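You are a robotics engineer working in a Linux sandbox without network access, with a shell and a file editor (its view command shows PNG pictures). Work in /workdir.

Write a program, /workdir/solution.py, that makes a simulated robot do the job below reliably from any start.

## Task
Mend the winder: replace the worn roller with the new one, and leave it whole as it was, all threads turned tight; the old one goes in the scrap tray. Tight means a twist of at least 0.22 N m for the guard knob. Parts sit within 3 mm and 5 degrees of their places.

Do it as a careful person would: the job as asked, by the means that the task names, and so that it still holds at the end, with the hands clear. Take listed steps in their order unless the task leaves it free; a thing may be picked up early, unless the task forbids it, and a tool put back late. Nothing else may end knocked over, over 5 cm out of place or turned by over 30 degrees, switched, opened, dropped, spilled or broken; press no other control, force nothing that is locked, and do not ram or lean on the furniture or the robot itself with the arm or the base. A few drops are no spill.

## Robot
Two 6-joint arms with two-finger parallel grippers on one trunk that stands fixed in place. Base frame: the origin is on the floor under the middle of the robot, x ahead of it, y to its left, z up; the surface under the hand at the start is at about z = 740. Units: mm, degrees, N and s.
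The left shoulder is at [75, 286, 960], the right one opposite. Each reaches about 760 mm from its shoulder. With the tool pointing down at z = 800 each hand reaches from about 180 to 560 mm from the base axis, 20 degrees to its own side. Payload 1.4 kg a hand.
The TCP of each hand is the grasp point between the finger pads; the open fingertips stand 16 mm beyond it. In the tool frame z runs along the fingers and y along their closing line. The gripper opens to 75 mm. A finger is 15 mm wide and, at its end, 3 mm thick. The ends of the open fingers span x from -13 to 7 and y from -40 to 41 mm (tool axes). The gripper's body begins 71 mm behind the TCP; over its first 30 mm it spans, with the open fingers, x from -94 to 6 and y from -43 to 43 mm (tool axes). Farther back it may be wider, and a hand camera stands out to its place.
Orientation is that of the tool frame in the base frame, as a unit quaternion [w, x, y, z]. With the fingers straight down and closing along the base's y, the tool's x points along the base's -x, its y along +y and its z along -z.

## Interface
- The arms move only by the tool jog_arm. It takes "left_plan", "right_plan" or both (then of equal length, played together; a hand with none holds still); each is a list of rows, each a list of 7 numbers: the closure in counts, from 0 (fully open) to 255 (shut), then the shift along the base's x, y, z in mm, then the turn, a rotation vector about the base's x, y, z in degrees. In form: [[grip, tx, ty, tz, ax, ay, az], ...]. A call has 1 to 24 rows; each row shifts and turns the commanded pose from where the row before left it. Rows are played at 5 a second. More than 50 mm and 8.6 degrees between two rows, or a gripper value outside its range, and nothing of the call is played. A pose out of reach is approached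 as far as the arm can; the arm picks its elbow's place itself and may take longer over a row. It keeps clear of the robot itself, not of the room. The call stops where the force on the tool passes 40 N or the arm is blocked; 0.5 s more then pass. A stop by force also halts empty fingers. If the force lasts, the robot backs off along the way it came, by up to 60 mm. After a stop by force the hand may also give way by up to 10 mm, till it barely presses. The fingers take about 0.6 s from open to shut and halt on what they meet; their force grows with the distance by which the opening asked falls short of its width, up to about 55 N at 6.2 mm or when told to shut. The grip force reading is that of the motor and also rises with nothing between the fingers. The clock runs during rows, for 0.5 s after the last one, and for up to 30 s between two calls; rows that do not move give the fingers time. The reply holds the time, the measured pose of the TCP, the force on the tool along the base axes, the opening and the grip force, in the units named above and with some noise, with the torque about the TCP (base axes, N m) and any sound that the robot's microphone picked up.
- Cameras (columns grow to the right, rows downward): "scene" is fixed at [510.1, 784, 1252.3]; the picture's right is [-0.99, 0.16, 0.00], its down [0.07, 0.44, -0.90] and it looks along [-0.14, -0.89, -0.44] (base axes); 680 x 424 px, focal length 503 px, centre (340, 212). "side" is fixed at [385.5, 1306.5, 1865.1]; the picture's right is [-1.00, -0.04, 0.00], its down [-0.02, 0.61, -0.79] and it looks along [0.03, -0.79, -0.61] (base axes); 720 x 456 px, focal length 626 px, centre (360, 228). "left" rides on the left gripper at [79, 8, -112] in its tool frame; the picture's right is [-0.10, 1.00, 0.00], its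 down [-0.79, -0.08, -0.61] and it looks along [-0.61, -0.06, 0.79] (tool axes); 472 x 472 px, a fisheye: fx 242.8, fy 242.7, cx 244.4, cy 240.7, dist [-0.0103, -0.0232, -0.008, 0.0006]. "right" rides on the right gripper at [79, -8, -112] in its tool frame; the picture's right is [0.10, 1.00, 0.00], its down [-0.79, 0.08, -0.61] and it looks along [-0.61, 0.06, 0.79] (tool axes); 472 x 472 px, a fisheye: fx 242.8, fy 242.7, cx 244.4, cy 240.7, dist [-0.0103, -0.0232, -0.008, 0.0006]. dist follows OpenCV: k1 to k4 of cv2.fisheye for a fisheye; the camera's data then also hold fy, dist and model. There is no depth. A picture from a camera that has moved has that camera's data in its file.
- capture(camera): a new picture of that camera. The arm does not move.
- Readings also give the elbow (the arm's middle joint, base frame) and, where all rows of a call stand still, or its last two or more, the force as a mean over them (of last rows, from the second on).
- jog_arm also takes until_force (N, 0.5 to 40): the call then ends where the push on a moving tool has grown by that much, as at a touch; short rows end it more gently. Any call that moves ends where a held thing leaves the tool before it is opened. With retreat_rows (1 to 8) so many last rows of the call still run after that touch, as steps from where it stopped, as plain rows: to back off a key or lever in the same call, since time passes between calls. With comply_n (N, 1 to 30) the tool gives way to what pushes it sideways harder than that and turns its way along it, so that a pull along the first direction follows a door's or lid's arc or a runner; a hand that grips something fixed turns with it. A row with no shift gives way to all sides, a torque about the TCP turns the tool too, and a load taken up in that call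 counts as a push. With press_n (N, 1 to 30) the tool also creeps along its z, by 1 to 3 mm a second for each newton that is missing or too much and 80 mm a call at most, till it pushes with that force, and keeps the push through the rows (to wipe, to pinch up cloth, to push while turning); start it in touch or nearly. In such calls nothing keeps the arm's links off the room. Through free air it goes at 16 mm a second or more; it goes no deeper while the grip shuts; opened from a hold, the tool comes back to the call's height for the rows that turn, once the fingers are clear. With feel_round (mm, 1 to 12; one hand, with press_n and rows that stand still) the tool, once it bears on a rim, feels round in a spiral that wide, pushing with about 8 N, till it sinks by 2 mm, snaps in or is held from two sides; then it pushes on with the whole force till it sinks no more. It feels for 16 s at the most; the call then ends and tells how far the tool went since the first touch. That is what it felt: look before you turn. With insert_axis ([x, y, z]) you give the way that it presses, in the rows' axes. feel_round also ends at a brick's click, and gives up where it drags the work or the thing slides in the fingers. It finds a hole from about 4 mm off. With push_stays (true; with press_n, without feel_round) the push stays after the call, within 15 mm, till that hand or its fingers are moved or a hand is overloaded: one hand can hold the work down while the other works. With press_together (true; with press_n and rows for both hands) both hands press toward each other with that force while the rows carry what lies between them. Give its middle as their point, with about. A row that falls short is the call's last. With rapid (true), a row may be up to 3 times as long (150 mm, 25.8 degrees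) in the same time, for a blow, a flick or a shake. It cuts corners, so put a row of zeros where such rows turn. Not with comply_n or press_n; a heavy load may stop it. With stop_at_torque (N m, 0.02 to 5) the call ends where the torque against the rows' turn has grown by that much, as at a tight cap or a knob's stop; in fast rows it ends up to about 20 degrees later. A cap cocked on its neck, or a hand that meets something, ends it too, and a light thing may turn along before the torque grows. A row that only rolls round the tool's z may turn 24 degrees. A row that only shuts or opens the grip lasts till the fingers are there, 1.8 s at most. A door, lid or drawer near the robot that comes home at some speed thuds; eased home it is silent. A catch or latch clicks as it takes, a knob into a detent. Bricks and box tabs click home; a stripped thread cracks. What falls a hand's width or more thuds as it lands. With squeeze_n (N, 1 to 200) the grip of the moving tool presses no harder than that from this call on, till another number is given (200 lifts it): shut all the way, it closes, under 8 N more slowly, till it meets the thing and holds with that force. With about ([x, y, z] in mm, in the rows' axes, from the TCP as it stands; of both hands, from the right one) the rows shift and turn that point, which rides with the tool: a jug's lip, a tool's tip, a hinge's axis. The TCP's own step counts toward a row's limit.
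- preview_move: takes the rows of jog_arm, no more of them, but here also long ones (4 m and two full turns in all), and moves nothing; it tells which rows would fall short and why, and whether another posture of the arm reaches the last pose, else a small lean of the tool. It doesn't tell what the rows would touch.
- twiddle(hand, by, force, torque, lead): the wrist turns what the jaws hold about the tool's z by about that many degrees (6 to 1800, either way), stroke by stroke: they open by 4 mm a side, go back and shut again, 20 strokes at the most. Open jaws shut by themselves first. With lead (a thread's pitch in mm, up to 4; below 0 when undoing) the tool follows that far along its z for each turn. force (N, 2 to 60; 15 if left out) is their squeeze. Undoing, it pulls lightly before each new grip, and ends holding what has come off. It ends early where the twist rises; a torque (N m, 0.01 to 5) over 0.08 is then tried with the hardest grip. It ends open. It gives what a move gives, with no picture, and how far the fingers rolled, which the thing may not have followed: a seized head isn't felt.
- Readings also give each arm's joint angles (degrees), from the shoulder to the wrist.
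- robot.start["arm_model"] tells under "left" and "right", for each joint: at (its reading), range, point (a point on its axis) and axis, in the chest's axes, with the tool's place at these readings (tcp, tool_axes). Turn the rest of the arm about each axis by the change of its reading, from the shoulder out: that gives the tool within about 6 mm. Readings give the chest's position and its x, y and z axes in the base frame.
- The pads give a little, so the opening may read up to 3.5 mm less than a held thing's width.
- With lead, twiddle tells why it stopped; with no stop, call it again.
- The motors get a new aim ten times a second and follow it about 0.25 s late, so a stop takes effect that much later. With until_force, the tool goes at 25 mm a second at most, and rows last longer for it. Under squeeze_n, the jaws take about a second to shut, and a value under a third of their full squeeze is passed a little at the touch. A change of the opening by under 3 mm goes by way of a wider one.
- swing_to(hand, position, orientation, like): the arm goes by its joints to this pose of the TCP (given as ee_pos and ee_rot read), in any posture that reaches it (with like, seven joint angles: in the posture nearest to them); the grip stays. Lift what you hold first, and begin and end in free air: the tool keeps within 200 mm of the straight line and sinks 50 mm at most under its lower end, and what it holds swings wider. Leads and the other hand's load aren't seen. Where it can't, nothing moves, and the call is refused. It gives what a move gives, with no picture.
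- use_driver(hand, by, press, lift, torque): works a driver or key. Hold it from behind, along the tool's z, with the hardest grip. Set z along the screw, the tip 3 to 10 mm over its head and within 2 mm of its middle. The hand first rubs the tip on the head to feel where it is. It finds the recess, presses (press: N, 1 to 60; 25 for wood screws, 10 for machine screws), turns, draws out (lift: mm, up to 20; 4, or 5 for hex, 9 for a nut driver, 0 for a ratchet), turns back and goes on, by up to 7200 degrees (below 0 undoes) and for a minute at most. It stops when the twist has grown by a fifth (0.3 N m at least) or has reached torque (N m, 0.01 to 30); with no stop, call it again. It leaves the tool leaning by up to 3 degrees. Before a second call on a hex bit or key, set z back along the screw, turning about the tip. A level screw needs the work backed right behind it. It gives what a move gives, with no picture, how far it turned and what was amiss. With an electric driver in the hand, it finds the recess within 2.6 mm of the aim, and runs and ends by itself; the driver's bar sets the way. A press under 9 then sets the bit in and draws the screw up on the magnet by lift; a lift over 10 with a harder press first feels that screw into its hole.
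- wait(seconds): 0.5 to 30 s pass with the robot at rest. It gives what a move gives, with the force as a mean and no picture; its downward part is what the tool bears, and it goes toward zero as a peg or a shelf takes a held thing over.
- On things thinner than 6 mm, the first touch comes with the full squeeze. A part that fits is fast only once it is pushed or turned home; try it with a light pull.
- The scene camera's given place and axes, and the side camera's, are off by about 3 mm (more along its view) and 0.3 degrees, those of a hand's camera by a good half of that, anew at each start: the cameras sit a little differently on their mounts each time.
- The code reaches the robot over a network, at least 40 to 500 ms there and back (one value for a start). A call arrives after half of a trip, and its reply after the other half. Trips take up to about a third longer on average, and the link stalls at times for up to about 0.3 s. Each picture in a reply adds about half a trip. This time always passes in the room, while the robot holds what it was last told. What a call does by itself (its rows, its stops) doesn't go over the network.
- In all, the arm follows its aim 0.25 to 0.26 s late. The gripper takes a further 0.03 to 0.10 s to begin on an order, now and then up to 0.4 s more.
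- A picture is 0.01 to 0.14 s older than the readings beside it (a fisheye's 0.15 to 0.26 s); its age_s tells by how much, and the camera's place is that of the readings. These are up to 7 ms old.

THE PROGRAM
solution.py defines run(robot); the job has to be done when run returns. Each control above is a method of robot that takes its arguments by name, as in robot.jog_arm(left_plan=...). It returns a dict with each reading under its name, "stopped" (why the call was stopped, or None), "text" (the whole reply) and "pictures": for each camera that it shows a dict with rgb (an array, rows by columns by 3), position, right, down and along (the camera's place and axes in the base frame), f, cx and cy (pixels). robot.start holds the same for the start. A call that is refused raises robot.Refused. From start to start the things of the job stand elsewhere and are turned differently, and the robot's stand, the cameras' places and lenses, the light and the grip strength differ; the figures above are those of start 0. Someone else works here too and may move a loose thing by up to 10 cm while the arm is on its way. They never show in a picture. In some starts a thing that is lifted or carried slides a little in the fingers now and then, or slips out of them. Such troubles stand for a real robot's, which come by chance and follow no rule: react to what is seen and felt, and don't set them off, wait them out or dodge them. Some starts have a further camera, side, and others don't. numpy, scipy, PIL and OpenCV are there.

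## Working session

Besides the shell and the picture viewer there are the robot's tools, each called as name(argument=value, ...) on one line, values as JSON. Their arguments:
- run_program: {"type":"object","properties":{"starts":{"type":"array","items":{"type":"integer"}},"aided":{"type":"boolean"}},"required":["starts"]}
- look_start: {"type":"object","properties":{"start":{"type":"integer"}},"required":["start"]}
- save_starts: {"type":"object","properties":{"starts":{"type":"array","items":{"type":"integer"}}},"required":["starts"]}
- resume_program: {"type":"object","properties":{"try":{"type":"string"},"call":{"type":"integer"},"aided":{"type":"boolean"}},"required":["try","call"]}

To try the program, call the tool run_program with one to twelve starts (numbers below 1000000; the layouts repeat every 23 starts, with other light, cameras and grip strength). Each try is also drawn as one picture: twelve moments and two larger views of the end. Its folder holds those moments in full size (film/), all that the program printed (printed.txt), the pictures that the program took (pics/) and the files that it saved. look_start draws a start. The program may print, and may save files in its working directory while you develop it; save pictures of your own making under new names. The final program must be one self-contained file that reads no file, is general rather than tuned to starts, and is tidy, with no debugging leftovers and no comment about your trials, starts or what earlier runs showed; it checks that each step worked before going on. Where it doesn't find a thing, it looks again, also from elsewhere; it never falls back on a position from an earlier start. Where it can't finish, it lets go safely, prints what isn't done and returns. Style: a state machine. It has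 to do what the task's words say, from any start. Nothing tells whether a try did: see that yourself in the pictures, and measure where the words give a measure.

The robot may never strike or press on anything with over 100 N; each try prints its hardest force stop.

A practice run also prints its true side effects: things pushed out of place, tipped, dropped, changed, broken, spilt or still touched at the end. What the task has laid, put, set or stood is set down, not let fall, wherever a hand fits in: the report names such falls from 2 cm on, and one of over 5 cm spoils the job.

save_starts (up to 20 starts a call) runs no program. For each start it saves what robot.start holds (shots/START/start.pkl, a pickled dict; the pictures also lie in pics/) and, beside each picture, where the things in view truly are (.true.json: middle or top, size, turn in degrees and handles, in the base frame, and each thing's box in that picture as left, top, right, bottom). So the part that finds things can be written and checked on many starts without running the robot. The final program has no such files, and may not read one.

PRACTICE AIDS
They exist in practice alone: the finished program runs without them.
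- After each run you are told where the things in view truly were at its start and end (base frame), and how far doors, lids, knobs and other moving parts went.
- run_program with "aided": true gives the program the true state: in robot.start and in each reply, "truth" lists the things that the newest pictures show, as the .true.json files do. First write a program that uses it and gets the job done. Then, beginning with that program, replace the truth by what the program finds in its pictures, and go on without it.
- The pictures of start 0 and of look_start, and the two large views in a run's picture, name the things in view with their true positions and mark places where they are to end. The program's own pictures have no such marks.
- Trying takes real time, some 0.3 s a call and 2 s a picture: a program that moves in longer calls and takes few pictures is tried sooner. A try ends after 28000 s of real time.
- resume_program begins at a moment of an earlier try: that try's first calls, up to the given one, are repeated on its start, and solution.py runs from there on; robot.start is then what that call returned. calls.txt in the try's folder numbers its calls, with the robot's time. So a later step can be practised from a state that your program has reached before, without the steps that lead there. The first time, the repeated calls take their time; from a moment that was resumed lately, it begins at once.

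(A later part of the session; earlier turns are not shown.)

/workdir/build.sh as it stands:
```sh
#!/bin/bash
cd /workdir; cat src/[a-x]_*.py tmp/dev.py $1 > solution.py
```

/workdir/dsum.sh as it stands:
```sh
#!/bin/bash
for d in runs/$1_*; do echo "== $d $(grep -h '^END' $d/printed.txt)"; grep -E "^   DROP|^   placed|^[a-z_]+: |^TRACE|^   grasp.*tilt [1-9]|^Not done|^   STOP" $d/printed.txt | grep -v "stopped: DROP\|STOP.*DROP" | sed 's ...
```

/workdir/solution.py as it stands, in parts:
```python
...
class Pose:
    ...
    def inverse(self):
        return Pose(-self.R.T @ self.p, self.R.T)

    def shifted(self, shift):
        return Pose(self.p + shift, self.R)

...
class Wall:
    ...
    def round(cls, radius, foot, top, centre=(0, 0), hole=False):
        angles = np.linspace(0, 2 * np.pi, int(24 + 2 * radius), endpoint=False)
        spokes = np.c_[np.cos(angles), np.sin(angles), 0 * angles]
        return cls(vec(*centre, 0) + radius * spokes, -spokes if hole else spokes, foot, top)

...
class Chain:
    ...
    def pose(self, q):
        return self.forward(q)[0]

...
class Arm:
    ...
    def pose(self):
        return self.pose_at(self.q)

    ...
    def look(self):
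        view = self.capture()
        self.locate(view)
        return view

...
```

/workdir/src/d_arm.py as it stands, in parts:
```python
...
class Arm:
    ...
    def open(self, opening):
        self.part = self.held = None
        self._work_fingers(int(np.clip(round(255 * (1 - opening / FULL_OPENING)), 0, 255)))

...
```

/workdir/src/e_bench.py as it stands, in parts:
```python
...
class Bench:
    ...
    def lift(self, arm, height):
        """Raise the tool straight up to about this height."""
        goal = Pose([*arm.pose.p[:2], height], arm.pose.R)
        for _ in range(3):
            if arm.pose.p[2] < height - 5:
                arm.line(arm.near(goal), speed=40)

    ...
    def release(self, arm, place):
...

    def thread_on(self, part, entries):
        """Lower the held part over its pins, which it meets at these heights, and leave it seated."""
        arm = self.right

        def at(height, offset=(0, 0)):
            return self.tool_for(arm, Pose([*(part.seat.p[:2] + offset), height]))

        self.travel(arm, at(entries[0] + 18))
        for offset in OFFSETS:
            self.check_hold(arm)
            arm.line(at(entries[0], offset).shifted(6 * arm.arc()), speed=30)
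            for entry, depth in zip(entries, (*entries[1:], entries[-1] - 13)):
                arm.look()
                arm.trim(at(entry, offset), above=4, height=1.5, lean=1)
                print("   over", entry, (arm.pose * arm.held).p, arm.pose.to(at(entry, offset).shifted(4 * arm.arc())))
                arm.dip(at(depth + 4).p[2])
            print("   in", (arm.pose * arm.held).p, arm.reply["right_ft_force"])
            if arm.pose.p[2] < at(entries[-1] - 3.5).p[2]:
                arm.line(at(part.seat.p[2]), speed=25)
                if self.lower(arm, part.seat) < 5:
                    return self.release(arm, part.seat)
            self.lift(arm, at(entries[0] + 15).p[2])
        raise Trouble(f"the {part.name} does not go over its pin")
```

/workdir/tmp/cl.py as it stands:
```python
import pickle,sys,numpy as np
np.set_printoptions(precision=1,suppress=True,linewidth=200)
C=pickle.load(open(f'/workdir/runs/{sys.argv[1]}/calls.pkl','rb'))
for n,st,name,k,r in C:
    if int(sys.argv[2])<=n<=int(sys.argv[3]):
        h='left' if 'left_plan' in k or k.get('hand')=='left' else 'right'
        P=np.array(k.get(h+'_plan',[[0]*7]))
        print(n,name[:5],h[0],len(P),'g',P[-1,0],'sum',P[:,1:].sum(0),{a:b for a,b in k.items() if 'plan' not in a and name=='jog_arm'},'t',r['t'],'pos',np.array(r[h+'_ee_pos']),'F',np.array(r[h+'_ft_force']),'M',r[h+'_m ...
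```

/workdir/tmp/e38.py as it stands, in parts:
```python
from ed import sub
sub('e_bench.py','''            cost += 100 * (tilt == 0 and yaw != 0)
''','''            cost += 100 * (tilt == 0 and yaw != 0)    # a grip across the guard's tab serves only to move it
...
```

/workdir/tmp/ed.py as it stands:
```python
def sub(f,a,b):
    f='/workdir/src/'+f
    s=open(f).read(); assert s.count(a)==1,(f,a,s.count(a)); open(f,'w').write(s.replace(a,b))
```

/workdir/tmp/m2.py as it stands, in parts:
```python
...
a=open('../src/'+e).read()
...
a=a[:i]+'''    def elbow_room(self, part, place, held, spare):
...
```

View /workdir/runs/045_start103/film.png

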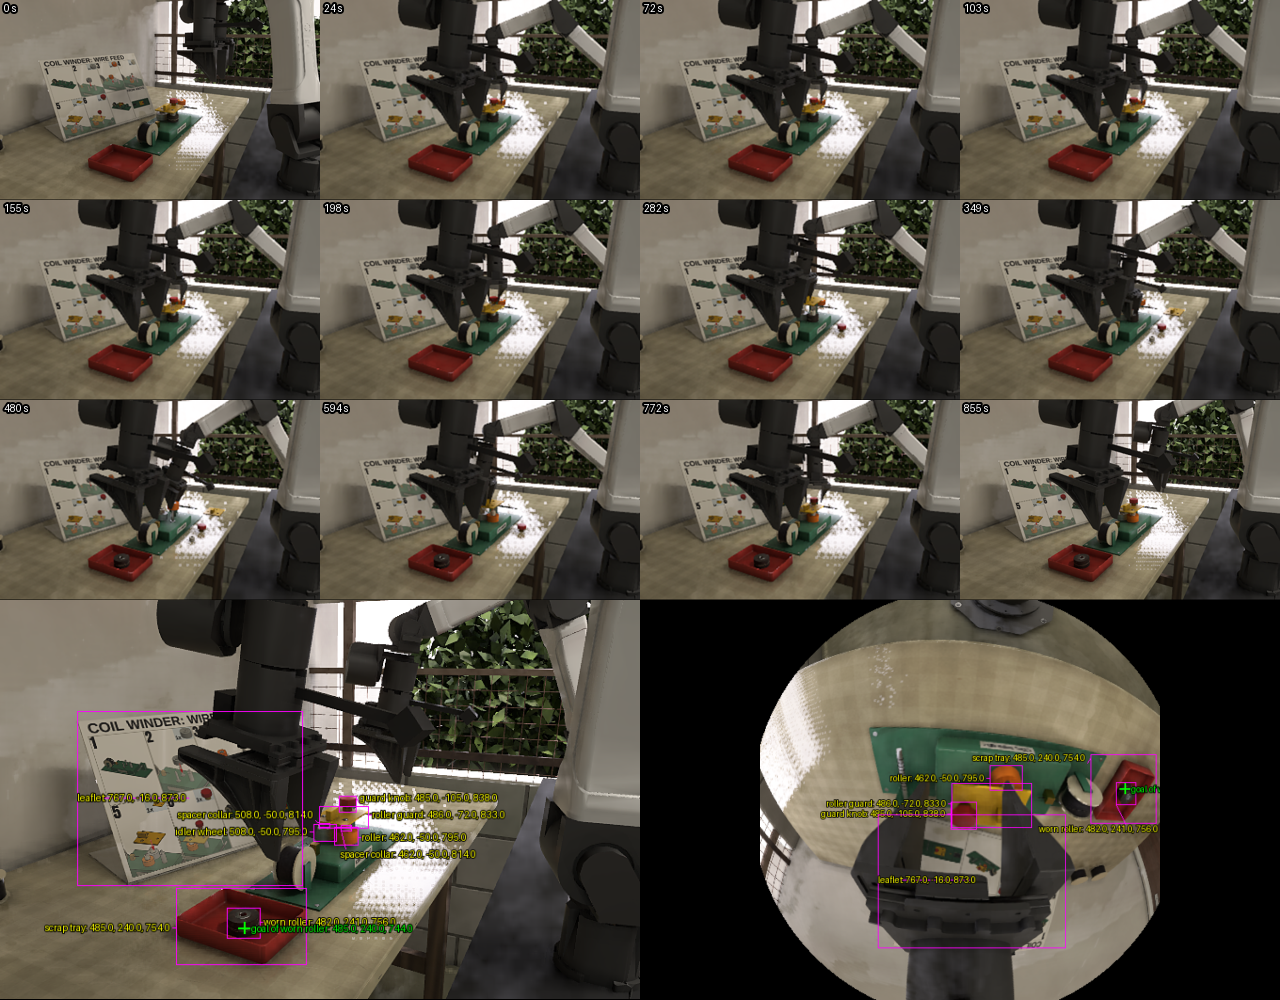

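```bash
cd /workdir && python3 - <<'E'
import glob,re,numpy as np
np.set_printoptions(precision=2,suppress=True,linewidth=200)
rows={}
for f in sorted(glob.glob('runs/0[34]*/printed.txt')):
    for l in open(f):
        m=re.match(r'   hold (.*?) \[(.*?)\] \[(.*?)\]',l)
        if m:
            r=np.array(m[2].split(),float); d=np.array(m[3].split(),float)
            rows.setdefault(m[1],[]).append((f.split('/')[1],r,d))
for k,v in rows.items():
    z=np.array([d[2] for _,r,d in v]); R=np.array([r.max() for _,r,d in v])
    print(k,len(v),'rating',np.percentile(R,[5,25,50,75]),'dz',np.percentile(z,[5,25,50,75,95]))
    for run,r,d in v:
        if r.max()>0.45 and d[2]<-3: print('    ',run,r,d[:3])
E
grep -h "lowered" runs/045*/printed.txt | awk '{gsub(/[][]/," "); printf "%s ", $5}'
```

```text
guard knob 152 rating [0.59 0.89 0.92 0.93] dz [-3.56 -1.65 -0.94 -0.45 -0.07]
     030_start45 [0.56 0.57 0.58 0.42] [-0.25 -0.49 -4.52]
     030_start63 [0.6  0.61 0.62 0.43] [-0.08 -0.5  -4.24]
     031_start39 [0.92 0.91 0.93 0.47] [ 0.32  0.15 -3.07]
     031_start52 [0.5  0.5  0.52 0.28] [ 0.08 -0.34 -3.36]
     033_start9 [0.85 0.87 0.87 0.86] [-0.13 -0.91 -3.59]
     035_start12 [0.61 0.62 0.62 0.45] [ 0.25 -0.53 -4.25]
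     035_start21 [0.68 0.94 0.95 0.95] [ 0.59  0.3  -9.57]
     035_start6 [0.86 0.86 0.87 0.82] [-0.2  -0.52 -3.53]
     045_start87 [0.67 0.66 0.67 0.48] [-0.08 -0.33 -4.69]
guard 248 rating [0.82 0.87 0.88 0.89] dz [-1.5  -0.67 -0.01  0.59  1.15]
     030_start27 [0.88 0.88 0.88 0.89] [ 0.49  0.37 -3.41]
     031_start49 [0.87 0.87 0.88 0.88] [ 0.7   0.43 -3.65]
     035_start21 [0.91 0.9  0.9  0.9 ] [-0.92  0.48 -8.82]
     035_start4 [0.72 0.76 0.77 0.76] [ 0.47 -0.11 -5.87]
     035_start6 [0.87 0.87 0.86 0.87] [ 0.13 -0.   -3.63]
collar 245 rating [0.19 0.51 0.63 0.75] dz [-4.   -0.92 -0.39  0.61  2.14]
     030_start63 [0.52 0.52 0.53 0.54] [ 0.61  0.58 -4.83]
     035_start2 [0.52 0.52 0.56 0.57] [ 0.33 -0.85 -9.17]
     044_start77 [0.51 0.54 0.52 0.45] [-0.02  0.35 -3.01]
worn roller 204 rating [0.65 0.8  0.86 0.89] dz [-2.47 -1.96 -1.39 -0.65  0.5 ]
     031_start49 [0.53 0.65 0.64 0.58] [-0.55 -0.41 -4.33]
     033_start1 [0.7  0.7  0.79 0.8 ] [ 1.04 -1.25 -7.3 ]
     035_start6 [0.89 0.89 0.89 0.37] [ 0.35 -0.03 -3.56]
     044_start100 [0.37 0.58 0.59 0.6 ] [-0.27  0.37 -6.52]
     044_start77 [0.34 0.54 0.54 0.52] [-0.63  0.58 -5.27]
new roller 134 rating [0.71 0.86 0.91 0.93] dz [-2.55 -1.82 -1.21 -0.68  0.85]
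     030_start50 [0.84 0.84 0.84 0.86] [ 0.83  0.   -5.31]
     030_start63 [0.9  0.91 0.9  0.94] [ 1.58  0.26 -3.47]
     033_start9 [0.76 0.76 0.76 0.75] [ 0.32  0.06 -7.59]
     038_start4 [0.91 0.9  0.91 0.9 ] [ 0.05  0.08 -6.92]
1.2 0.28 0.95 2.05 1.15 -0.39 0.34 1.31 0.09 0.08 3.07 0.11 0.01 -1.73 -3.17 -0.77 -0.78 -0.76 0.72 1.35 -0.78 0.25 0.29 1.03 0.71 -0.73 1.02 -0.3 -0.53 1.3 0.32 0.7 -1.32 -0.38 0.11 2.08 -4.72 0.34 -0.64 0.18 0.29 0.09 0.69 1.32 0.66 -0.14 0.27 -0.48 1.55 0.44 3.41 0.79 -0.56 -2.78 2.31 -1.79 -1.02 -5.55 0.27 -1.29 0.68 -0.45 -0.49 0.65 0.42 
```

```bash
cd /workdir/tmp && python3 - <<'E'
from ed import sub
sub('e_bench.py','''    def thread_on(self, part, entries):''','''    def rests_at(self, arm, height):
        """The held part has come down on something this high: that tells its true distance from the hand's camera."""
        eye = arm.look().pose.p
        place = arm.pose * arm.held
        sight, error = place.at(arm.part.middle) - eye, height - place.p[2]
        print("   rests", round(error, 1))
        if abs(error) < 7:
            arm.held = arm.pose.inverse() * place.shifted(sight * error / sight[2])

    def thread_on(self, part, entries):''')
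sub('e_bench.py','''                    return self.release(arm, part.seat)
            self.lift(''','''                    return self.release(arm, part.seat)
            if part.is_round:
                self.rests_at(arm, entries[-1])
            self.lift(''')
E
cd .. && ./build.sh tmp/empty.py && python3 -c "import ast;ast.parse(open('solution.py').read())"
```

```text
(no output)
```

run_program(starts=[77,100,103,54,8,31])

```text
start 77: the program ran to its end; ended at 1005 s after 390 calls; force stops 0; side effects: none; picture: runs/046_start77/film.png
truly, at the start (base frame, mm): roller middle [266.0, 12.0, 752.0], turned -24.0 degrees; idler wheel middle [408.0, -50.0, 795.0], turned -90.0 degrees; spacer collar middle [363.0, -50.0, 814.0], turned -90.0 degrees; spacer collar middle [408.0, -50.0, 814.0], turned -90.0 degrees; roller guard middle [385.0, -72.0, 833.0], turned -90.0 degrees; guard knob middle [385.0, -105.0, 838.0], turned -90.0 degrees; worn roller middle [363.0, -50.0, 795.0], turned -90.0 degrees; scrap tray top [385.0, 240.0, 744.0], turned 0.0 degrees; scrap tray middle [385.0, 240.0, 754.0], turned 0.0 degrees
truly, at the end (base frame, mm): roller middle [362.0, -50.0, 795.0], turned -104.0 degrees; idler wheel middle [407.0, -50.0, 795.0], turned -90.0 degrees; spacer collar middle [362.0, -50.0, 814.0], turned 18.0 degrees; spacer collar middle [407.0, -50.0, 814.0], turned -90.0 degrees; roller guard middle [385.0, -71.0, 833.0], turned -90.0 degrees; guard knob middle [385.0, -105.0, 838.0], turned -47.0 degrees; worn roller middle [385.0, 239.0, 756.0], turned 87.0 degrees; scrap tray top [385.0, 240.0, 744.0], turned 0.0 degrees; scrap tray middle [385.0, 240.0, 754.0], turned 0.0 degrees
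------------------------------------------------------------------------------------------------------------------------------------------------------------------------------------------------------------------------------------------------------------------------------------------------------------------------------------------------------------------------------------------------------------------------------------------------------------------------------------------------------------------------------------------------------------------------------------------------------------------------------------------------------------------------------------------------------------------------------------------------------------------------------------------------------------------------------------------------------------------------------------------------------------------------------------------------------------------------------------------------------------------------------------------------------------------------------------------------------------------------------------------------------------------------------------------------------------------------------------------------------------------------------------------------------------------------------------------------------------------------------------------------------------------------------------------------------------------------------------------------------------------------------------------------------------------------------------------------------------------------------------------------------------------------------------------------------------------------------------------------------------------------------------------------------------------------------------------------------------------------------------------------------------------------------------------------------------------------------------------------------------------------------------------------------------------------------------------------------------------------------------------------------------------------------------------------------------------------------------------------------------------------------------------------------------------------------------------------------------------------------------------------------------------------------------------------------------------------------------------------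---------------------------------------------------------------------------------------------------

start 100: the program ran to its end; ended at 1045 s after 411 calls; force stops 0; side effects: none; picture: runs/046_start100/film.png
truly, at the start (base frame, mm): roller middle [266.0, 12.0, 752.0], turned -24.0 degrees; idler wheel middle [408.0, -50.0, 795.0], turned -90.0 degrees; spacer collar middle [363.0, -50.0, 814.0], turned -90.0 degrees; spacer collar middle [408.0, -50.0, 814.0], turned -90.0 degrees; roller guard middle [385.0, -72.0, 833.0], turned -90.0 degrees; guard knob middle [385.0, -105.0, 838.0], turned -90.0 degrees; worn roller middle [363.0, -50.0, 795.0], turned -90.0 degrees; scrap tray top [385.0, 240.0, 744.0], turned 0.0 degrees; scrap tray middle [385.0, 240.0, 754.0], turned 0.0 degrees
truly, at the end (base frame, mm): roller middle [362.0, -50.0, 795.0], turned -104.0 degrees; idler wheel middle [408.0, -50.0, 795.0], turned -90.0 degrees; spacer collar middle [363.0, -50.0, 814.0], turned -85.0 degrees; spacer collar middle [408.0, -50.0, 814.0], turned -90.0 degrees; roller guard middle [385.0, -71.0, 833.0], turned -90.0 degrees; guard knob middle [385.0, -105.0, 838.0], turned -46.0 degrees; worn roller middle [379.0, 240.0, 756.0], turned 90.0 degrees; scrap tray top [385.0, 242.0, 744.0], turned 0.0 degrees; scrap tray middle [385.0, 242.0, 754.0], turned 0.0 degrees
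------------------------------------------------------------------------------------------------------------------------------------------------------------------------------------------------------------------------------------------------------------------------------------------------------------------------------------------------------------------------------------------------------------------------------------------------------------------------------------------------------------------------------------------------------------------------------------------------------------------------------------------------------------------------------------------------------------------------------------------------------------------------------------------------------------------------------------------------------------------------------------------------------------------------------------------------------------------------------------------------------------------------------------------------------------------------------------------------------------------------------------------------------------------------------------------------------------------------------------------------------------------------------------------------------------------------------------------------------------------------------------------------------------------------------------------------------------------------------------------------------------------------------------------------------------------------------------------------------------------------------------------------------------------------------------------------------------------------------------------------------------------------------------------------------------------------------------------------------------------------------------------------------------------------------------------------------------------------------------------------------------------------------------------------------------------------------------------------------------------------------------------------------------------------------------------------------------------------------------------------------------------------------------------------------------------------------------------------------------------------------------------------------------------------------------------------------------------------------------------------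---------------------------------------------------------------------------------------------------

start 103: the program ran to its end; ended at 1037 s after 506 calls; force stops 0; side effects: none; picture: runs/046_start103/film.png
truly, at the start (base frame, mm): roller middle [572.0, -385.0, 752.0], turned -8.0 degrees; idler wheel middle [508.0, -50.0, 795.0], turned -90.0 degrees; spacer collar middle [463.0, -50.0, 814.0], turned -90.0 degrees; spacer collar middle [508.0, -50.0, 814.0], turned -90.0 degrees; roller guard middle [485.0, -72.0, 833.0], turned -90.0 degrees; guard knob middle [485.0, -105.0, 838.0], turned -90.0 degrees; worn roller middle [463.0, -50.0, 795.0], turned -90.0 degrees; scrap tray top [485.0, 240.0, 744.0], turned 0.0 degrees; scrap tray middle [485.0, 240.0, 754.0], turned 0.0 degrees
truly, at the end (base frame, mm): roller middle [463.0, -49.0, 795.0], turned 72.0 degrees; idler wheel middle [508.0, -50.0, 795.0], turned -90.0 degrees; spacer collar middle [463.0, -50.0, 814.0], turned -90.0 degrees; spacer collar middle [508.0, -50.0, 814.0], turned -90.0 degrees; roller guard middle [486.0, -71.0, 833.0], turned -90.0 degrees; guard knob middle [485.0, -105.0, 838.0], turned -42.0 degrees; worn roller middle [481.0, 241.0, 756.0], turned -89.0 degrees; scrap tray top [485.0, 240.0, 744.0], turned 0.0 degrees; scrap tray middle [485.0, 240.0, 754.0], turned 0.0 degrees; leaflet middle [767.0, -16.0, 873.0], turned -109.0 degrees
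------------------------------------------------------------------------------------------------------------------------------------------------------------------------------------------------------------------------------------------------------------------------------------------------------------------------------------------------------------------------------------------------------------------------------------------------------------------------------------------------------------------------------------------------------------------------------------------------------------------------------------------------------------------------------------------------------------------------------------------------------------------------------------------------------------------------------------------------------------------------------------------------------------------------------------------------------------------------------------------------------------------------------------------------------------------------------------------------------------------------------------------------------------------------------------------------------------------------------------------------------------------------------------------------------------------------------------------------------------------------------------------------------------------------------------------------------------------------------------------------------------------------------------------------------------------------------------------------------------------------------------------------------------------------------------------------------------------------------------------------------------------------------------------------------------------------------------------------------------------------------------------------------------------------------------------------------------------------------------------------------------------------------------------------------------------------------------------------------------------------------------------------------------------------------------------------------------------------------------------------------------------------------------------------------------------------------------------------------------------------------------------------------------------------------------------------------------------------------------------------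---------------------------------------------------------------------------------------------------

start 54: the program ran to its end; ended at 829 s after 382 calls; force stops 0; side effects: none; picture: runs/046_start54/film.png
truly, at the start (base frame, mm): roller middle [266.0, 12.0, 752.0], turned -24.0 degrees; idler wheel middle [408.0, -50.0, 795.0], turned -90.0 degrees; roller guard middle [385.0, -72.0, 833.0], turned -90.0 degrees; guard knob middle [385.0, -105.0, 838.0], turned -90.0 degrees; worn roller middle [363.0, -50.0, 795.0], turned -90.0 degrees; scrap tray top [385.0, 240.0, 744.0], turned 0.0 degrees; scrap tray middle [385.0, 240.0, 754.0], turned 0.0 degrees; leaflet middle [719.0, 75.0, 873.0], turned -85.0 degrees
truly, at the end (base frame, mm): roller middle [362.0, -50.0, 795.0], turned -104.0 degrees; idler wheel middle [408.0, -50.0, 795.0], turned -90.0 degrees; spacer collar middle [362.0, -50.0, 814.0], turned -92.0 degrees; spacer collar middle [408.0, -50.0, 814.0], turned -90.0 degrees; roller guard middle [384.0, -71.0, 833.0], turned -90.0 degrees; guard knob middle [385.0, -105.0, 838.0], turned -37.0 degrees; worn roller middle [381.0, 239.0, 756.0], turned 90.0 degrees; scrap tray top [385.0, 240.0, 744.0], turned 0.0 degrees; scrap tray middle [385.0, 240.0, 754.0], turned 0.0 degrees
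------------------------------------------------------------------------------------------------------------------------------------------------------------------------------------------------------------------------------------------------------------------------------------------------------------------------------------------------------------------------------------------------------------------------------------------------------------------------------------------------------------------------------------------------------------------------------------------------------------------------------------------------------------------------------------------------------------------------------------------------------------------------------------------------------------------------------------------------------------------------------------------------------------------------------------------------------------------------------------------------------------------------------------------------------------------------------------------------------------------------------------------------------------------------------------------------------------------------------------------------------------------------------------------------------------------------------------------------------------------------------------------------------------------------------------------------------------------------------------------------------------------------------------------------------------------------------------------------------------------------------------------------------------------------------------------------------------------------------------------------------------------------------------------------------------------------------------------------------------------------------------------------------------------------------------------------------------------------------------------------------------------------------------------------------------------------------------------------------------------------------------------------------------------------------------------------------------------------------------------------------------------------------------------------------------------------------------------------------------------------------------------------------------------------------------------------------------------------------------------------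---------------------------------------------------------------------------------------------------

start 8: the program ran to its end; ended at 972 s after 447 calls; force stops 0; side effects: none; picture: runs/046_start8/film.png
truly, at the start (base frame, mm): roller middle [266.0, 12.0, 752.0], turned -24.0 degrees; idler wheel middle [408.0, -50.0, 795.0], turned -90.0 degrees; spacer collar middle [363.0, -50.0, 814.0], turned -90.0 degrees; spacer collar middle [408.0, -50.0, 814.0], turned -90.0 degrees; roller guard middle [385.0, -72.0, 833.0], turned -90.0 degrees; guard knob middle [385.0, -105.0, 838.0], turned -90.0 degrees; worn roller middle [363.0, -50.0, 795.0], turned -90.0 degrees; scrap tray top [385.0, 240.0, 744.0], turned 0.0 degrees; scrap tray middle [385.0, 240.0, 754.0], turned 0.0 degrees
truly, at the end (base frame, mm): roller middle [363.0, -50.0, 795.0], turned -103.0 degrees; idler wheel middle [408.0, -50.0, 795.0], turned -90.0 degrees; spacer collar middle [363.0, -50.0, 814.0], turned 37.0 degrees; spacer collar middle [408.0, -50.0, 814.0], turned -90.0 degrees; roller guard middle [385.0, -71.0, 833.0], turned -90.0 degrees; guard knob middle [385.0, -105.0, 838.0], turned -33.0 degrees; worn roller middle [383.0, 242.0, 756.0], turned 59.0 degrees; scrap tray top [385.0, 240.0, 744.0], turned 0.0 degrees; scrap tray middle [385.0, 240.0, 754.0], turned 0.0 degrees
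------------------------------------------------------------------------------------------------------------------------------------------------------------------------------------------------------------------------------------------------------------------------------------------------------------------------------------------------------------------------------------------------------------------------------------------------------------------------------------------------------------------------------------------------------------------------------------------------------------------------------------------------------------------------------------------------------------------------------------------------------------------------------------------------------------------------------------------------------------------------------------------------------------------------------------------------------------------------------------------------------------------------------------------------------------------------------------------------------------------------------------------------------------------------------------------------------------------------------------------------------------------------------------------------------------------------------------------------------------------------------------------------------------------------------------------------------------------------------------------------------------------------------------------------------------------------------------------------------------------------------------------------------------------------------------------------------------------------------------------------------------------------------------------------------------------------------------------------------------------------------------------------------------------------------------------------------------------------------------------------------------------------------------------------------------------------------------------------------------------------------------------------------------------------------------------------------------------------------------------------------------------------------------------------------------------------------------------------------------------------------------------------------------------------------------------------------------------------------------------------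---------------------------------------------------------------------------------------------------

start 31: the program ran to its end; ended at 604 s after 250 calls; force stops 0; side effects: none; picture: runs/046_start31/film.png
truly, at the start (base frame, mm): roller middle [266.0, 12.0, 752.0], turned -24.0 degrees; idler wheel middle [408.0, -50.0, 795.0], turned -90.0 degrees; spacer collar middle [363.0, -50.0, 814.0], turned -90.0 degrees; roller guard middle [385.0, -72.0, 833.0], turned -90.0 degrees; guard knob middle [385.0, -105.0, 838.0], turned -90.0 degrees; worn roller middle [363.0, -50.0, 795.0], turned -90.0 degrees; scrap tray top [385.0, 240.0, 744.0], turned 0.0 degrees; scrap tray middle [385.0, 240.0, 754.0], turned 0.0 degrees
truly, at the end (base frame, mm): roller middle [221.0, -17.0, 752.0], turned -33.0 degrees; idler wheel middle [408.0, -50.0, 795.0], turned -90.0 degrees; spacer collar middle [266.0, 79.0, 747.0], turned -15.0 degrees; spacer collar middle [408.0, -50.0, 814.0], turned -90.0 degrees; roller guard middle [289.0, -346.0, 752.0], turned -91.0 degrees; guard knob middle [196.0, -61.0, 753.0], turned -5.0 degrees; worn roller middle [235.0, -61.0, 762.0], turned 96.0 degrees; scrap tray top [385.0, 240.0, 744.0], turned 0.0 degrees; scrap tray middle [385.0, 240.0, 754.0], turned 0.0 degrees
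------------------------------------------------------------------------------------------------------------------------------------------------------------------------------------------------------------------------------------------------------------------------------------------------------------------------------------------------------------------------------------------------------------------------------------------------------------------------------------------------------------------------------------------------------------------------------------------------------------------------------------------------------------------------------------------------------------------------------------------------------------------------------------------------------------------------------------------------------------------------------------------------------------------------------------------------------------------------------------------------------------------------------------------------------------------------------------------------------------------------------------------------------------------------------------------------------------------------------------------------------------------------------------------------------------------------------------------------------------------------------------------------------------------------------------------------------------------------------------------------------------------------------------------------------------------------------------------------------------------------------------------------------------------------------------------------------------------------------------------------------------------------------------------------------------------------------------------------------------------------------------------------------------------------------------------------------------------------------------------------------------------------------------------------------------------------------------------------------------------------------------------------------------------------------------------------------------------------------------------------------------------------------------------------------------------------------------------------------------------------------------------------------------------------------------------------------------------------------------------------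---------------------------------------------------------------------------------------------------
```

```bash
cd /workdir && ./dsum.sh 046 8 | cut -c1-130 | grep -v "torque grew"; for s in 77 100 103 54 8; do echo == $s $(sed -n '/STATE fit_new_roller/,/STATE fit_knob/p' runs/046_start$s/printed.txt | grep -E "STATE|   in|rests" | awk '/STATE/{printf "|%s ",$2} /rests/{printf "rests%s ",$2} /   in/{printf "in "}'); done; sed -n '/STATE take_off_knob/,$p' runs/046_start31/printed.txt | grep -v "pull\|^--" | cut -c1-150 | head -90
```

```text
== runs/046_start100 END call 411 t 1044.8
== runs/046_start103 END call 506 t 1037.1
fit_new_roller: the new roller does not go over its pin
== runs/046_start31 END call 250 t 603.6
 STOP 176 stopped in row 8 (left hand): the held thing left the tool; the commanded pose is now the measured one
scrap_worn_roller: the left arm was stopped: stopped in row 8 (left hand): the held thing left the tool; the commanded pose is now
 placed [((0.85), ([-118., -110., 12.]), 0), ((0.8), ([-118., -110., 12.]), 4)]
 STOP 197 stopped in row 11 (left hand): the held thing left the tool; the commanded pose is now the measured one
scrap_worn_roller: the left arm was stopped: stopped in row 11 (left hand): the held thing left the tool; the commanded pose is no
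 placed [((0.58), ([-150., -10., 22.]), 90), ((0.56), ([-154., -14., 20.]), 79)]
 placed [((0.69), ([-151., -11., 22.]), 90), ((0.68), ([-150., -11., 21.]), 87)]
scrap_worn_roller: no hand can get at the worn roller
== runs/046_start54 END call 382 t 828.5
== runs/046_start77 END call 390 t 1005.0
== runs/046_start8 END call 447 t 972.2
scrap_worn_roller: the fingers have missed the worn roller
 placed [((0.81), ([-120., -111., 12.]), 0), ((0.74), ([-121., -110., 15.]), 8)]
scrap_worn_roller: the worn roller is not between the fingers
 placed [((0.81), ([-121., -110., 12.]), 0), ((0.77), ([-121., -110., 14.]), 2)]
fit_collar: the collar is not between the fingers
 placed [((0.74), ([-117., 128., 7.]), 0), ((0.72), ([-117., 128., 8.]), 6)]
fit_collar: the collar is not between the fingers
 placed [((0.67), ([-117., 128., 7.]), 0), ((0.64), ([-117., 127., 8.]), 3)]
== 77 |fit_new_roller in |fit_collar in |fit_guard in |fit_knob
== 100 |fit_new_roller in rests1.4 in |fit_collar in rests6.5 in |fit_guard in |fit_knob
== 103 |fit_new_roller in rests-0.4 in rests0.1 in rests-0.0 in rests0.1 in rests-0.0 in rests-0.1 |fit_new_roller in |fit_collar in |fit_guard in in in in |fit_knob
== 54 |fit_new_roller in rests2.1 in |fit_collar in rests2.8 in |fit_guard in |fit_knob
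== 8 |fit_new_roller in rests2.6 in |fit_collar |fit_collar |fit_collar in rests2.5 in |fit_guard in |fit_knob
STATE take_off_knob call 8 t 9.1
  pic 4 call 11 r n 217 d 8.4 at [ -7.3 -59.3 150. ] 0
   strokes (np.int64(-60), np.int64(120), 0)
  pic 5 call 13 r n 215 d 0.9 at [ -3.9 -57.  129.7] 0
  pic 6 call 17 r n 144 d 1.2 at [ -1.6 -55.1 111.4] -59
  pic 7 call 38 r n 135 d 0.3 at [ -1.4 -53.7 111.1] -59
  pic 8 call 59 r n 135 d 0.1 at [ -1.9 -53.8 110.3] -60
  pic 9 call 80 r n 137 d 0.2 at [ -2.3 -53.5 110.2] -60
  pic 10 call 89 r n 78 d 1.4 at [-119.5  -50.7   53.3] 90
   hold guard knob [0.92 0.92 0.48 0.43] [ 0.23  0.09 -0.96 -0.56  0.66  0.  ]
   lowered 0 [-1.9  -0.03  1.84]
  pic 11 call 95 r n 86 d 0.4 at [-116.6  -54.5   63.2] 90
STATE take_off_guard call 95 t 248.2
  pic 12 call 99 r n 202 d 2.3 at [ -3.3   4.5 145.8] 0
  pic 13 call 101 r n 183 d 0.5 at [ -2.    6.1 109.1] 0
  pic 14 call 104 r n 184 d 0.5 at [ -3.2   5.3 104.3] 0
   grasp guard 0.65 [-0.02 -0.7   0.   -0.   -0.    0.29] lean 0 tilt 0 gap 35.6
  pic 15 call 106 r n 191 d 0.5 at [ -4.    4.8 130.2] 0
   hold guard [0.87 0.87 0.87 0.86] [-0.39  0.67  0.77 -0.43  0.33 -0.17]
  pic 16 call 109 r n 136 d 3.9 at [-103.8 -267.5   63.6] 0
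   hold guard [0.87 0.87 0.87 0.86] [ 0.07  0.41  0.1  -0.8   0.01 -0.07]
   lowered 0 [3.   0.25 0.67]
  pic 17 call 115 r n 117 d 0.1 at [-102.1 -268.7   66.8] 0
STATE take_off_collar call 115 t 285.1
  pic 18 call 119 r n 210 d 2.5 at [-28.5  -1.1 127.4] 0
  pic 19 call 121 r n 146 d 0.5 at [-23.4   0.3  89.1] 0
  pic 20 call 124 r n 157 d 0.4 at [-23.7  -0.   88.3] 0
   grasp collar 0.52 [-1.47  0.15 -0.   -0.   -0.    0.  ] lean 0 tilt 0 gap 19.2
  pic 21 call 126 r n 234 d 0.5 at [-25.2  -0.6 126.4] 0
   hold collar [0.48 0.5  0.34 0.38] [ 0.74  0.    0.73  0.03  0.18 -0.  ]
  pic 22 call 129 r n 113 d 2.5 at [-119.5  127.2   54.3] 76
   hold collar [0.25 0.33 0.31 0.2 ] [ 0.35 -0.06 -4.54  0.12  0.23 -0.  ]
   lowered 0 [-0.37 -1.57  3.28]
  pic 23 call 135 r n 114 d 1.0 at [-120.3  126.5   66.1] 75
STATE take_off_worn_roller call 135 t 334.6
  pic 24 call 140 r n 197 d 3.0 at [-25.2   2.6 112.4] 0
  pic 25 call 142 r n 134 d 0.4 at [-24.6  -1.1  70.4] 0
  pic 26 call 146 r n 135 d 0.1 at [-23.   -0.   68.3] 0
   grasp worn roller 0.61 [ 0.19  0.1  -0.   -0.    0.   -0.  ] lean 0 tilt 0 gap 43.6
  pic 27 call 148 r n 209 d 0.8 at [-24.3  -0.9 128.4] 0
   hold worn roller [0.85 0.85 0.85 0.36] [ 0.61 -0.12 -1.9  -0.04  0.87 -0.  ]
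  pic 28 call 151 r n 123 d 2.8 at [-120.6 -110.    61.1] 90
   hold worn roller [0.82 0.82 0.82 0.36] [ 0.04  0.53 -1.77 -0.92 -0.03  0.  ]
   lowered 0 [1.71 2.39 0.63]
  pic 29 call 157 r n 129 d 0.8 at [-119.5 -109.8   70.5] 90
STATE scrap_worn_roller call 157 t 407.9
  pic 30 call 163 l n 41 d 4.7 at [-115.6 -100.8   63.4] -90
  pic 31 call 166 l n 52 d 5.6 at [-121.2 -115.7   61.5] -90
  pic 32 call 168 l n 57 d 3.3 at [-116.7 -111.5   23.9] -90
   between worn roller 0.5 0.6
  pic 33 call 173 l n 65 d 0.4 at [-118.4 -109.    24.4] -90
   grasp worn roller 0.62 [ 0.19  0.07 -0.    0.    0.   -0.  ] lean 20 tilt 0 gap 43.3
  pic 34 call 175 l n 83 d 1.1 at [-119.6 -105.4   49.5] -90
   hold worn roller [0.69 0.67 0.24 0.2 ] [-0.35 -0.42 -0.12  2.44  0.1  -0.  ]
   STOP 176 stopped in row 8 (left hand): the held thing left the tool; the commanded pose is now the measured one
scrap_worn_roller: the left arm was stopped: stopped in row 8 (left hand): the held thing left the tool; the commanded pose is now the measured one
  pic 35 call 183 l n 145 d 1.7 at [-119.8 -107.6  131.6] -80
  pic 36 call 185 l n 198 d 1.9 at [-120.4 -108.6  130.9] -10
   placed [(np.float64(0.85), array([-118., -110.,   12.]), 0), (np.float64(0.8), array([-118., -110.,   12.]), 4)]
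STATE scrap_worn_roller call 185 t 461.5
  pic 37 call 188 l n 43 d 1.2 at [-118.3 -103.3   65.4] -90
  pic 38 call 190 l n 56 d 0.3 at [-116.6 -105.8   26.9] -90
   between worn roller 0.62 0.63
  pic 39 call 193 l n 60 d 0.2 at [-117.9 -103.4   21. ] -90
   grasp worn roller 0.45 [ 0.67 -0.52 -0.    0.    0.   -0.  ] lean 20 tilt 0 gap 43.4
  pic 40 call 195 l n 78 d 0.8 at [-118.3 -102.4   48.8] -90
   hold worn roller [0.65 0.58 0.22 0.19] [-0.48 -0.47  0.08  3.13  0.18 -0.  ]
   STOP 197 stopped in row 11 (left hand): the held thing left the tool; the commanded pose is now the measured one
scrap_worn_roller: the left arm was stopped: stopped in row 11 (left hand): the held thing left the tool; the commanded pose is now the measured one
  pic 41 call 204 l n 158 d 2.3 at [-22.7   7.1 152.1] -80
  pic 42 call 206 l n 231 d 2.2 at [-23.8   6.4 150.8] -10
  pic 43 call 208 l n 202 d 0.8 at [-23.1   8.9 150.2] 60
   placed [(np.float64(0.58), array([-150.,  -10.,   22.]), 90), (np.float64(0.56), array([-154.,  -14.,   20.]), 79)]
  pic 44 call 211 l n 151 d 1.4 at [-148.7  -10.3  134.6] -80
  pic 45 call 213 l n 194 d 1.7 at [-150.    -9.3  132.5] -10
  pic 46 call 215 l n 205 d 1.6 at [-149.1  -10.8  138.7] 42
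   placed [(np.float64(0.69), array([-151.,  -11.,   22.]), 90), (np.float64(0.68), array([-150.,  -11.,   21.]), 87)]
STATE scrap_worn_roller call 215 t 522.7
scrap_worn_roller: no hand can get at the worn roller
  pic 47 call 221 l n 150 d 1.4 at [-151.2  -12.3  133.8] -80
  pic 48 call 223 l n 193 d 1.3 at [-151.9   -9.2  134.3] -10
  pic 49 call 225 l n 205 d 1.4 at [-150.   -12.8  138.5] 42
   placed [(np.float64(0.71), array([-152.,  -11.,   22.]), 90), (np.float64(0.67), array([-150.,  -11.,   21.]), 87)]
STATE scrap_worn_roller call 225 t 545.8
scrap_worn_roller: no hand can get at the worn roller
  pic 50 call 231 l n 152 d 1.6 at [-151.5  -11.5  134. ] -80
  pic 51 call 233 l n 191 d 1.3 at [-153.1  -10.5  134.7] -10
  pic 52 call 235 l n 203 d 1.8 at [-150.7  -11.9  137.9] 42
   placed [(np.float64(0.69), array([-152.,  -11.,   22.]), 90), (np.float64(0.65), array([-152.,  -11.,   22.]), 87)]
STATE scrap_worn_roller call 235 t 569.3
```

View /workdir/runs/046_start31/film.png

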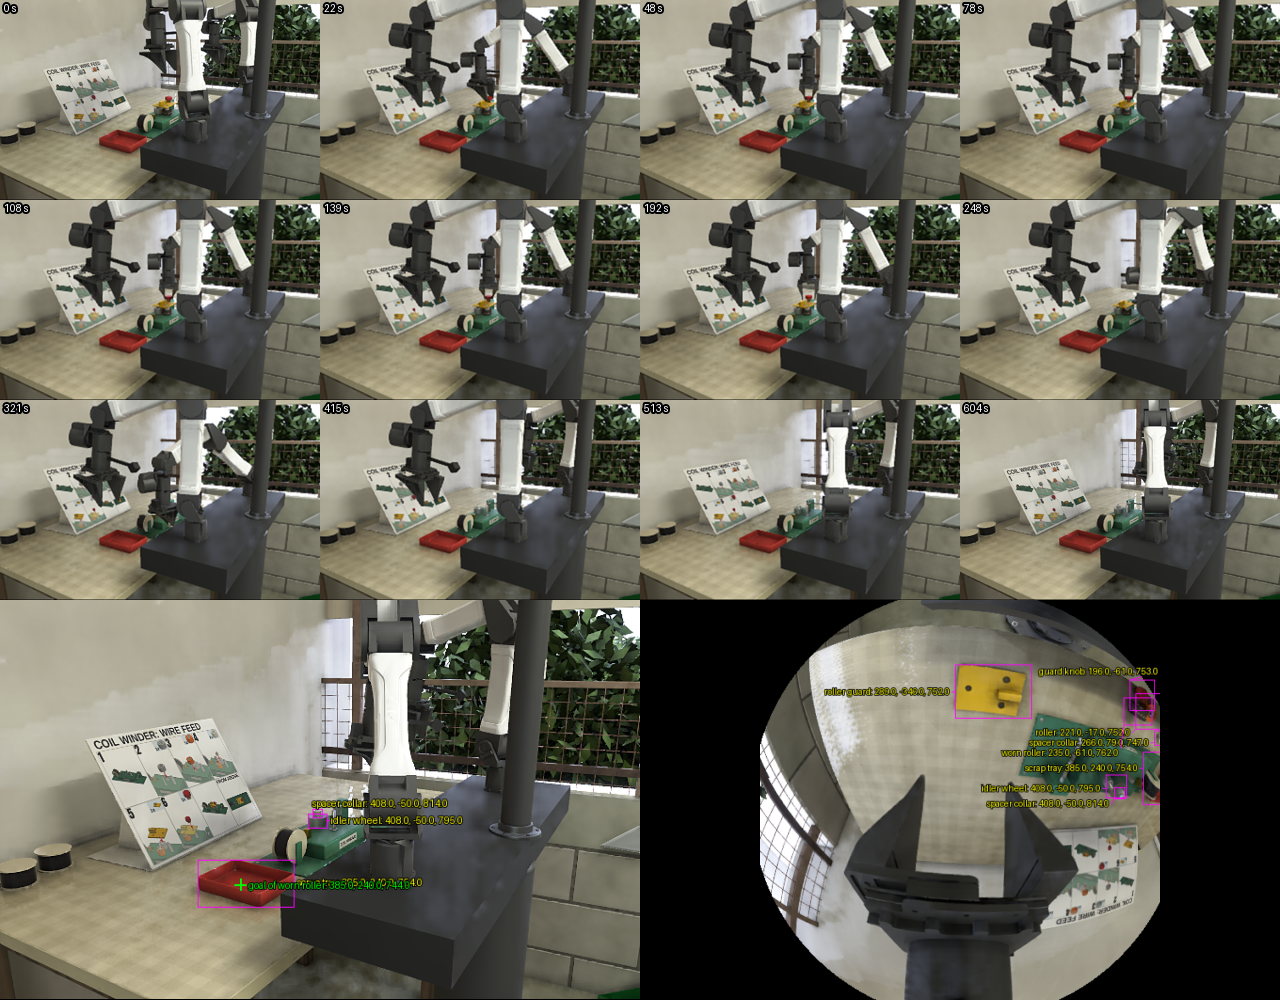

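```bash
cd /workdir && python3 tmp/cl.py 046_start31 169 178 | cut -c1-210; python3 tmp/cl.py 046_start31 193 198 | cut -c1-210; ls runs/046_start31/pics | grep left.png | tr '\n' ' '; python3 - <<'E'
import cv2,numpy as np,glob
fs=sorted(glob.glob('runs/046_start31/pics/*_left.png'))
ims=[]
for f in fs[5:9]+fs[10:14]+fs[14:18]:
    im=cv2.resize(cv2.imread(f)[90:380,70:400],None,fx=1.15,fy=1.15,interpolation=cv2.INTER_CUBIC); cv2.putText(im,f[-12:],(4,16),0,.5,(0,255,255)); ims.append(im)
while len(ims)%4: ims.append(ims[0]*0)
cv2.imwrite('tmp/a.png',np.vstack([np.hstack(ims[i:i+4]) for i in range(0,len(ims),4)]))
E
```

```text
169 jog_a l 6 g 50.0 sum [-1.5  1.2  2.1  0.9  0.4  0. ] {} t 434.2 pos [ 256.4 -177.3  775.2] F [-1.5  2.6 -0.5] M 0.0 gap 60.0  []
170 jog_a l 6 g 50.0 sum [ 0.2 -0.2 -0.3 -0.2  0.   0.1] {} t 436.2 pos [ 257.1 -178.8  776.8] F [-0.8  1.  -0.3] M -0.03 gap 60.0  []
171 jog_a l 6 g 50.0 sum [-1.1  2.8 -5.3  0.7  0.2 -0. ] {} t 438.1 pos [ 256.5 -178.4  775. ] F [-0.8  0.7 -0.1] M 0.01 gap 60.0  []
172 jog_a l 2 g 255 sum [0 0 0 0 0 0] {'squeeze_n': 30.0} t 439.9 pos [ 256.  -178.6  775.1] F [ 1.4  0.7 -0.4] M 0.02 gap 43.3  []
174 jog_a l 10 g 255.0 sum [-0.8 -0.3 32.5 -0.3  0.   0. ] {} t 443.0 pos [ 255.4 -174.6  800.7] F [-0.4 -0.5 -2.2] M 0.02 gap 43.3  []
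176 jog_a l 8 g 255.0 sum [-1.2  5.4 65.5  0.7  0.3  0. ] {} t 446.8 pos [ 255.4 -172.1  872.8] F [ 0.3 -0.4 -0.6] M -0.01 gap 13.6 stopped in row 8 (left hand): the held thing left the tool; the commanded pose
177 swing l 1 g 0 sum [0 0 0 0 0 0] {} t 447.7 pos [ 255.7 -171.9  872.8] F [ 0.   0.3 -0.2] M -0.01 gap 0.0  []
178 jog_a l 2 g 255 sum [0 0 0 0 0 0] {'squeeze_n': 30.0} t 448.8 pos [ 255.7 -171.9  872.8] F [-0.4 -0.1  0.8] M -0.01 gap 0.0  []
194 jog_a l 10 g 255.0 sum [-1.   1.4 29.   0.1  0.2  0.1] {} t 480.0 pos [ 257.1 -172.3  800.6] F [ 0.7  0.1 -1.3] M -0.01 gap 43.4  []
196 jog_a l 8 g 255.0 sum [-2.   2.6 67.8  0.4  0.1 -0.2] {} t 482.8 pos [ 257.  -169.8  869.2] F [-0.5 -1.4 -1.1] M -0.01 gap 43.4  []
197 jog_a l 24 g 255.0 sum [124.4 404.6  -6.3  -4.5   1.6  89.9] {} t 485.7 pos [353.7 -52.  883.9] F [-3.6  2.2  1.1] M 0.05 gap 13.5 stopped in row 11 (left hand): the held thing left the tool; the commanded 
198 swing l 1 g 0 sum [0 0 0 0 0 0] {} t 486.6 pos [352.3 -52.8 883.8] F [-0.6  0.  -0.3] M 0.02 gap 0.2  []
000_left.png 003_left.png 006_left.png 200_left.png 203_left.png 205_left.png 211_left.png 213_left.png 221_left.png 224_left.png 227_left.png 229_left.png 232_left.png 234_left.png 244_left.png 246_left.png 248_left.png 252_left.png 254_left.png 256_left.png 262_left.png 265_left.png 267_left.png 273_left.png 275_left.png 277_left.png 284_left.png 286_left.png 288_left.png 
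```

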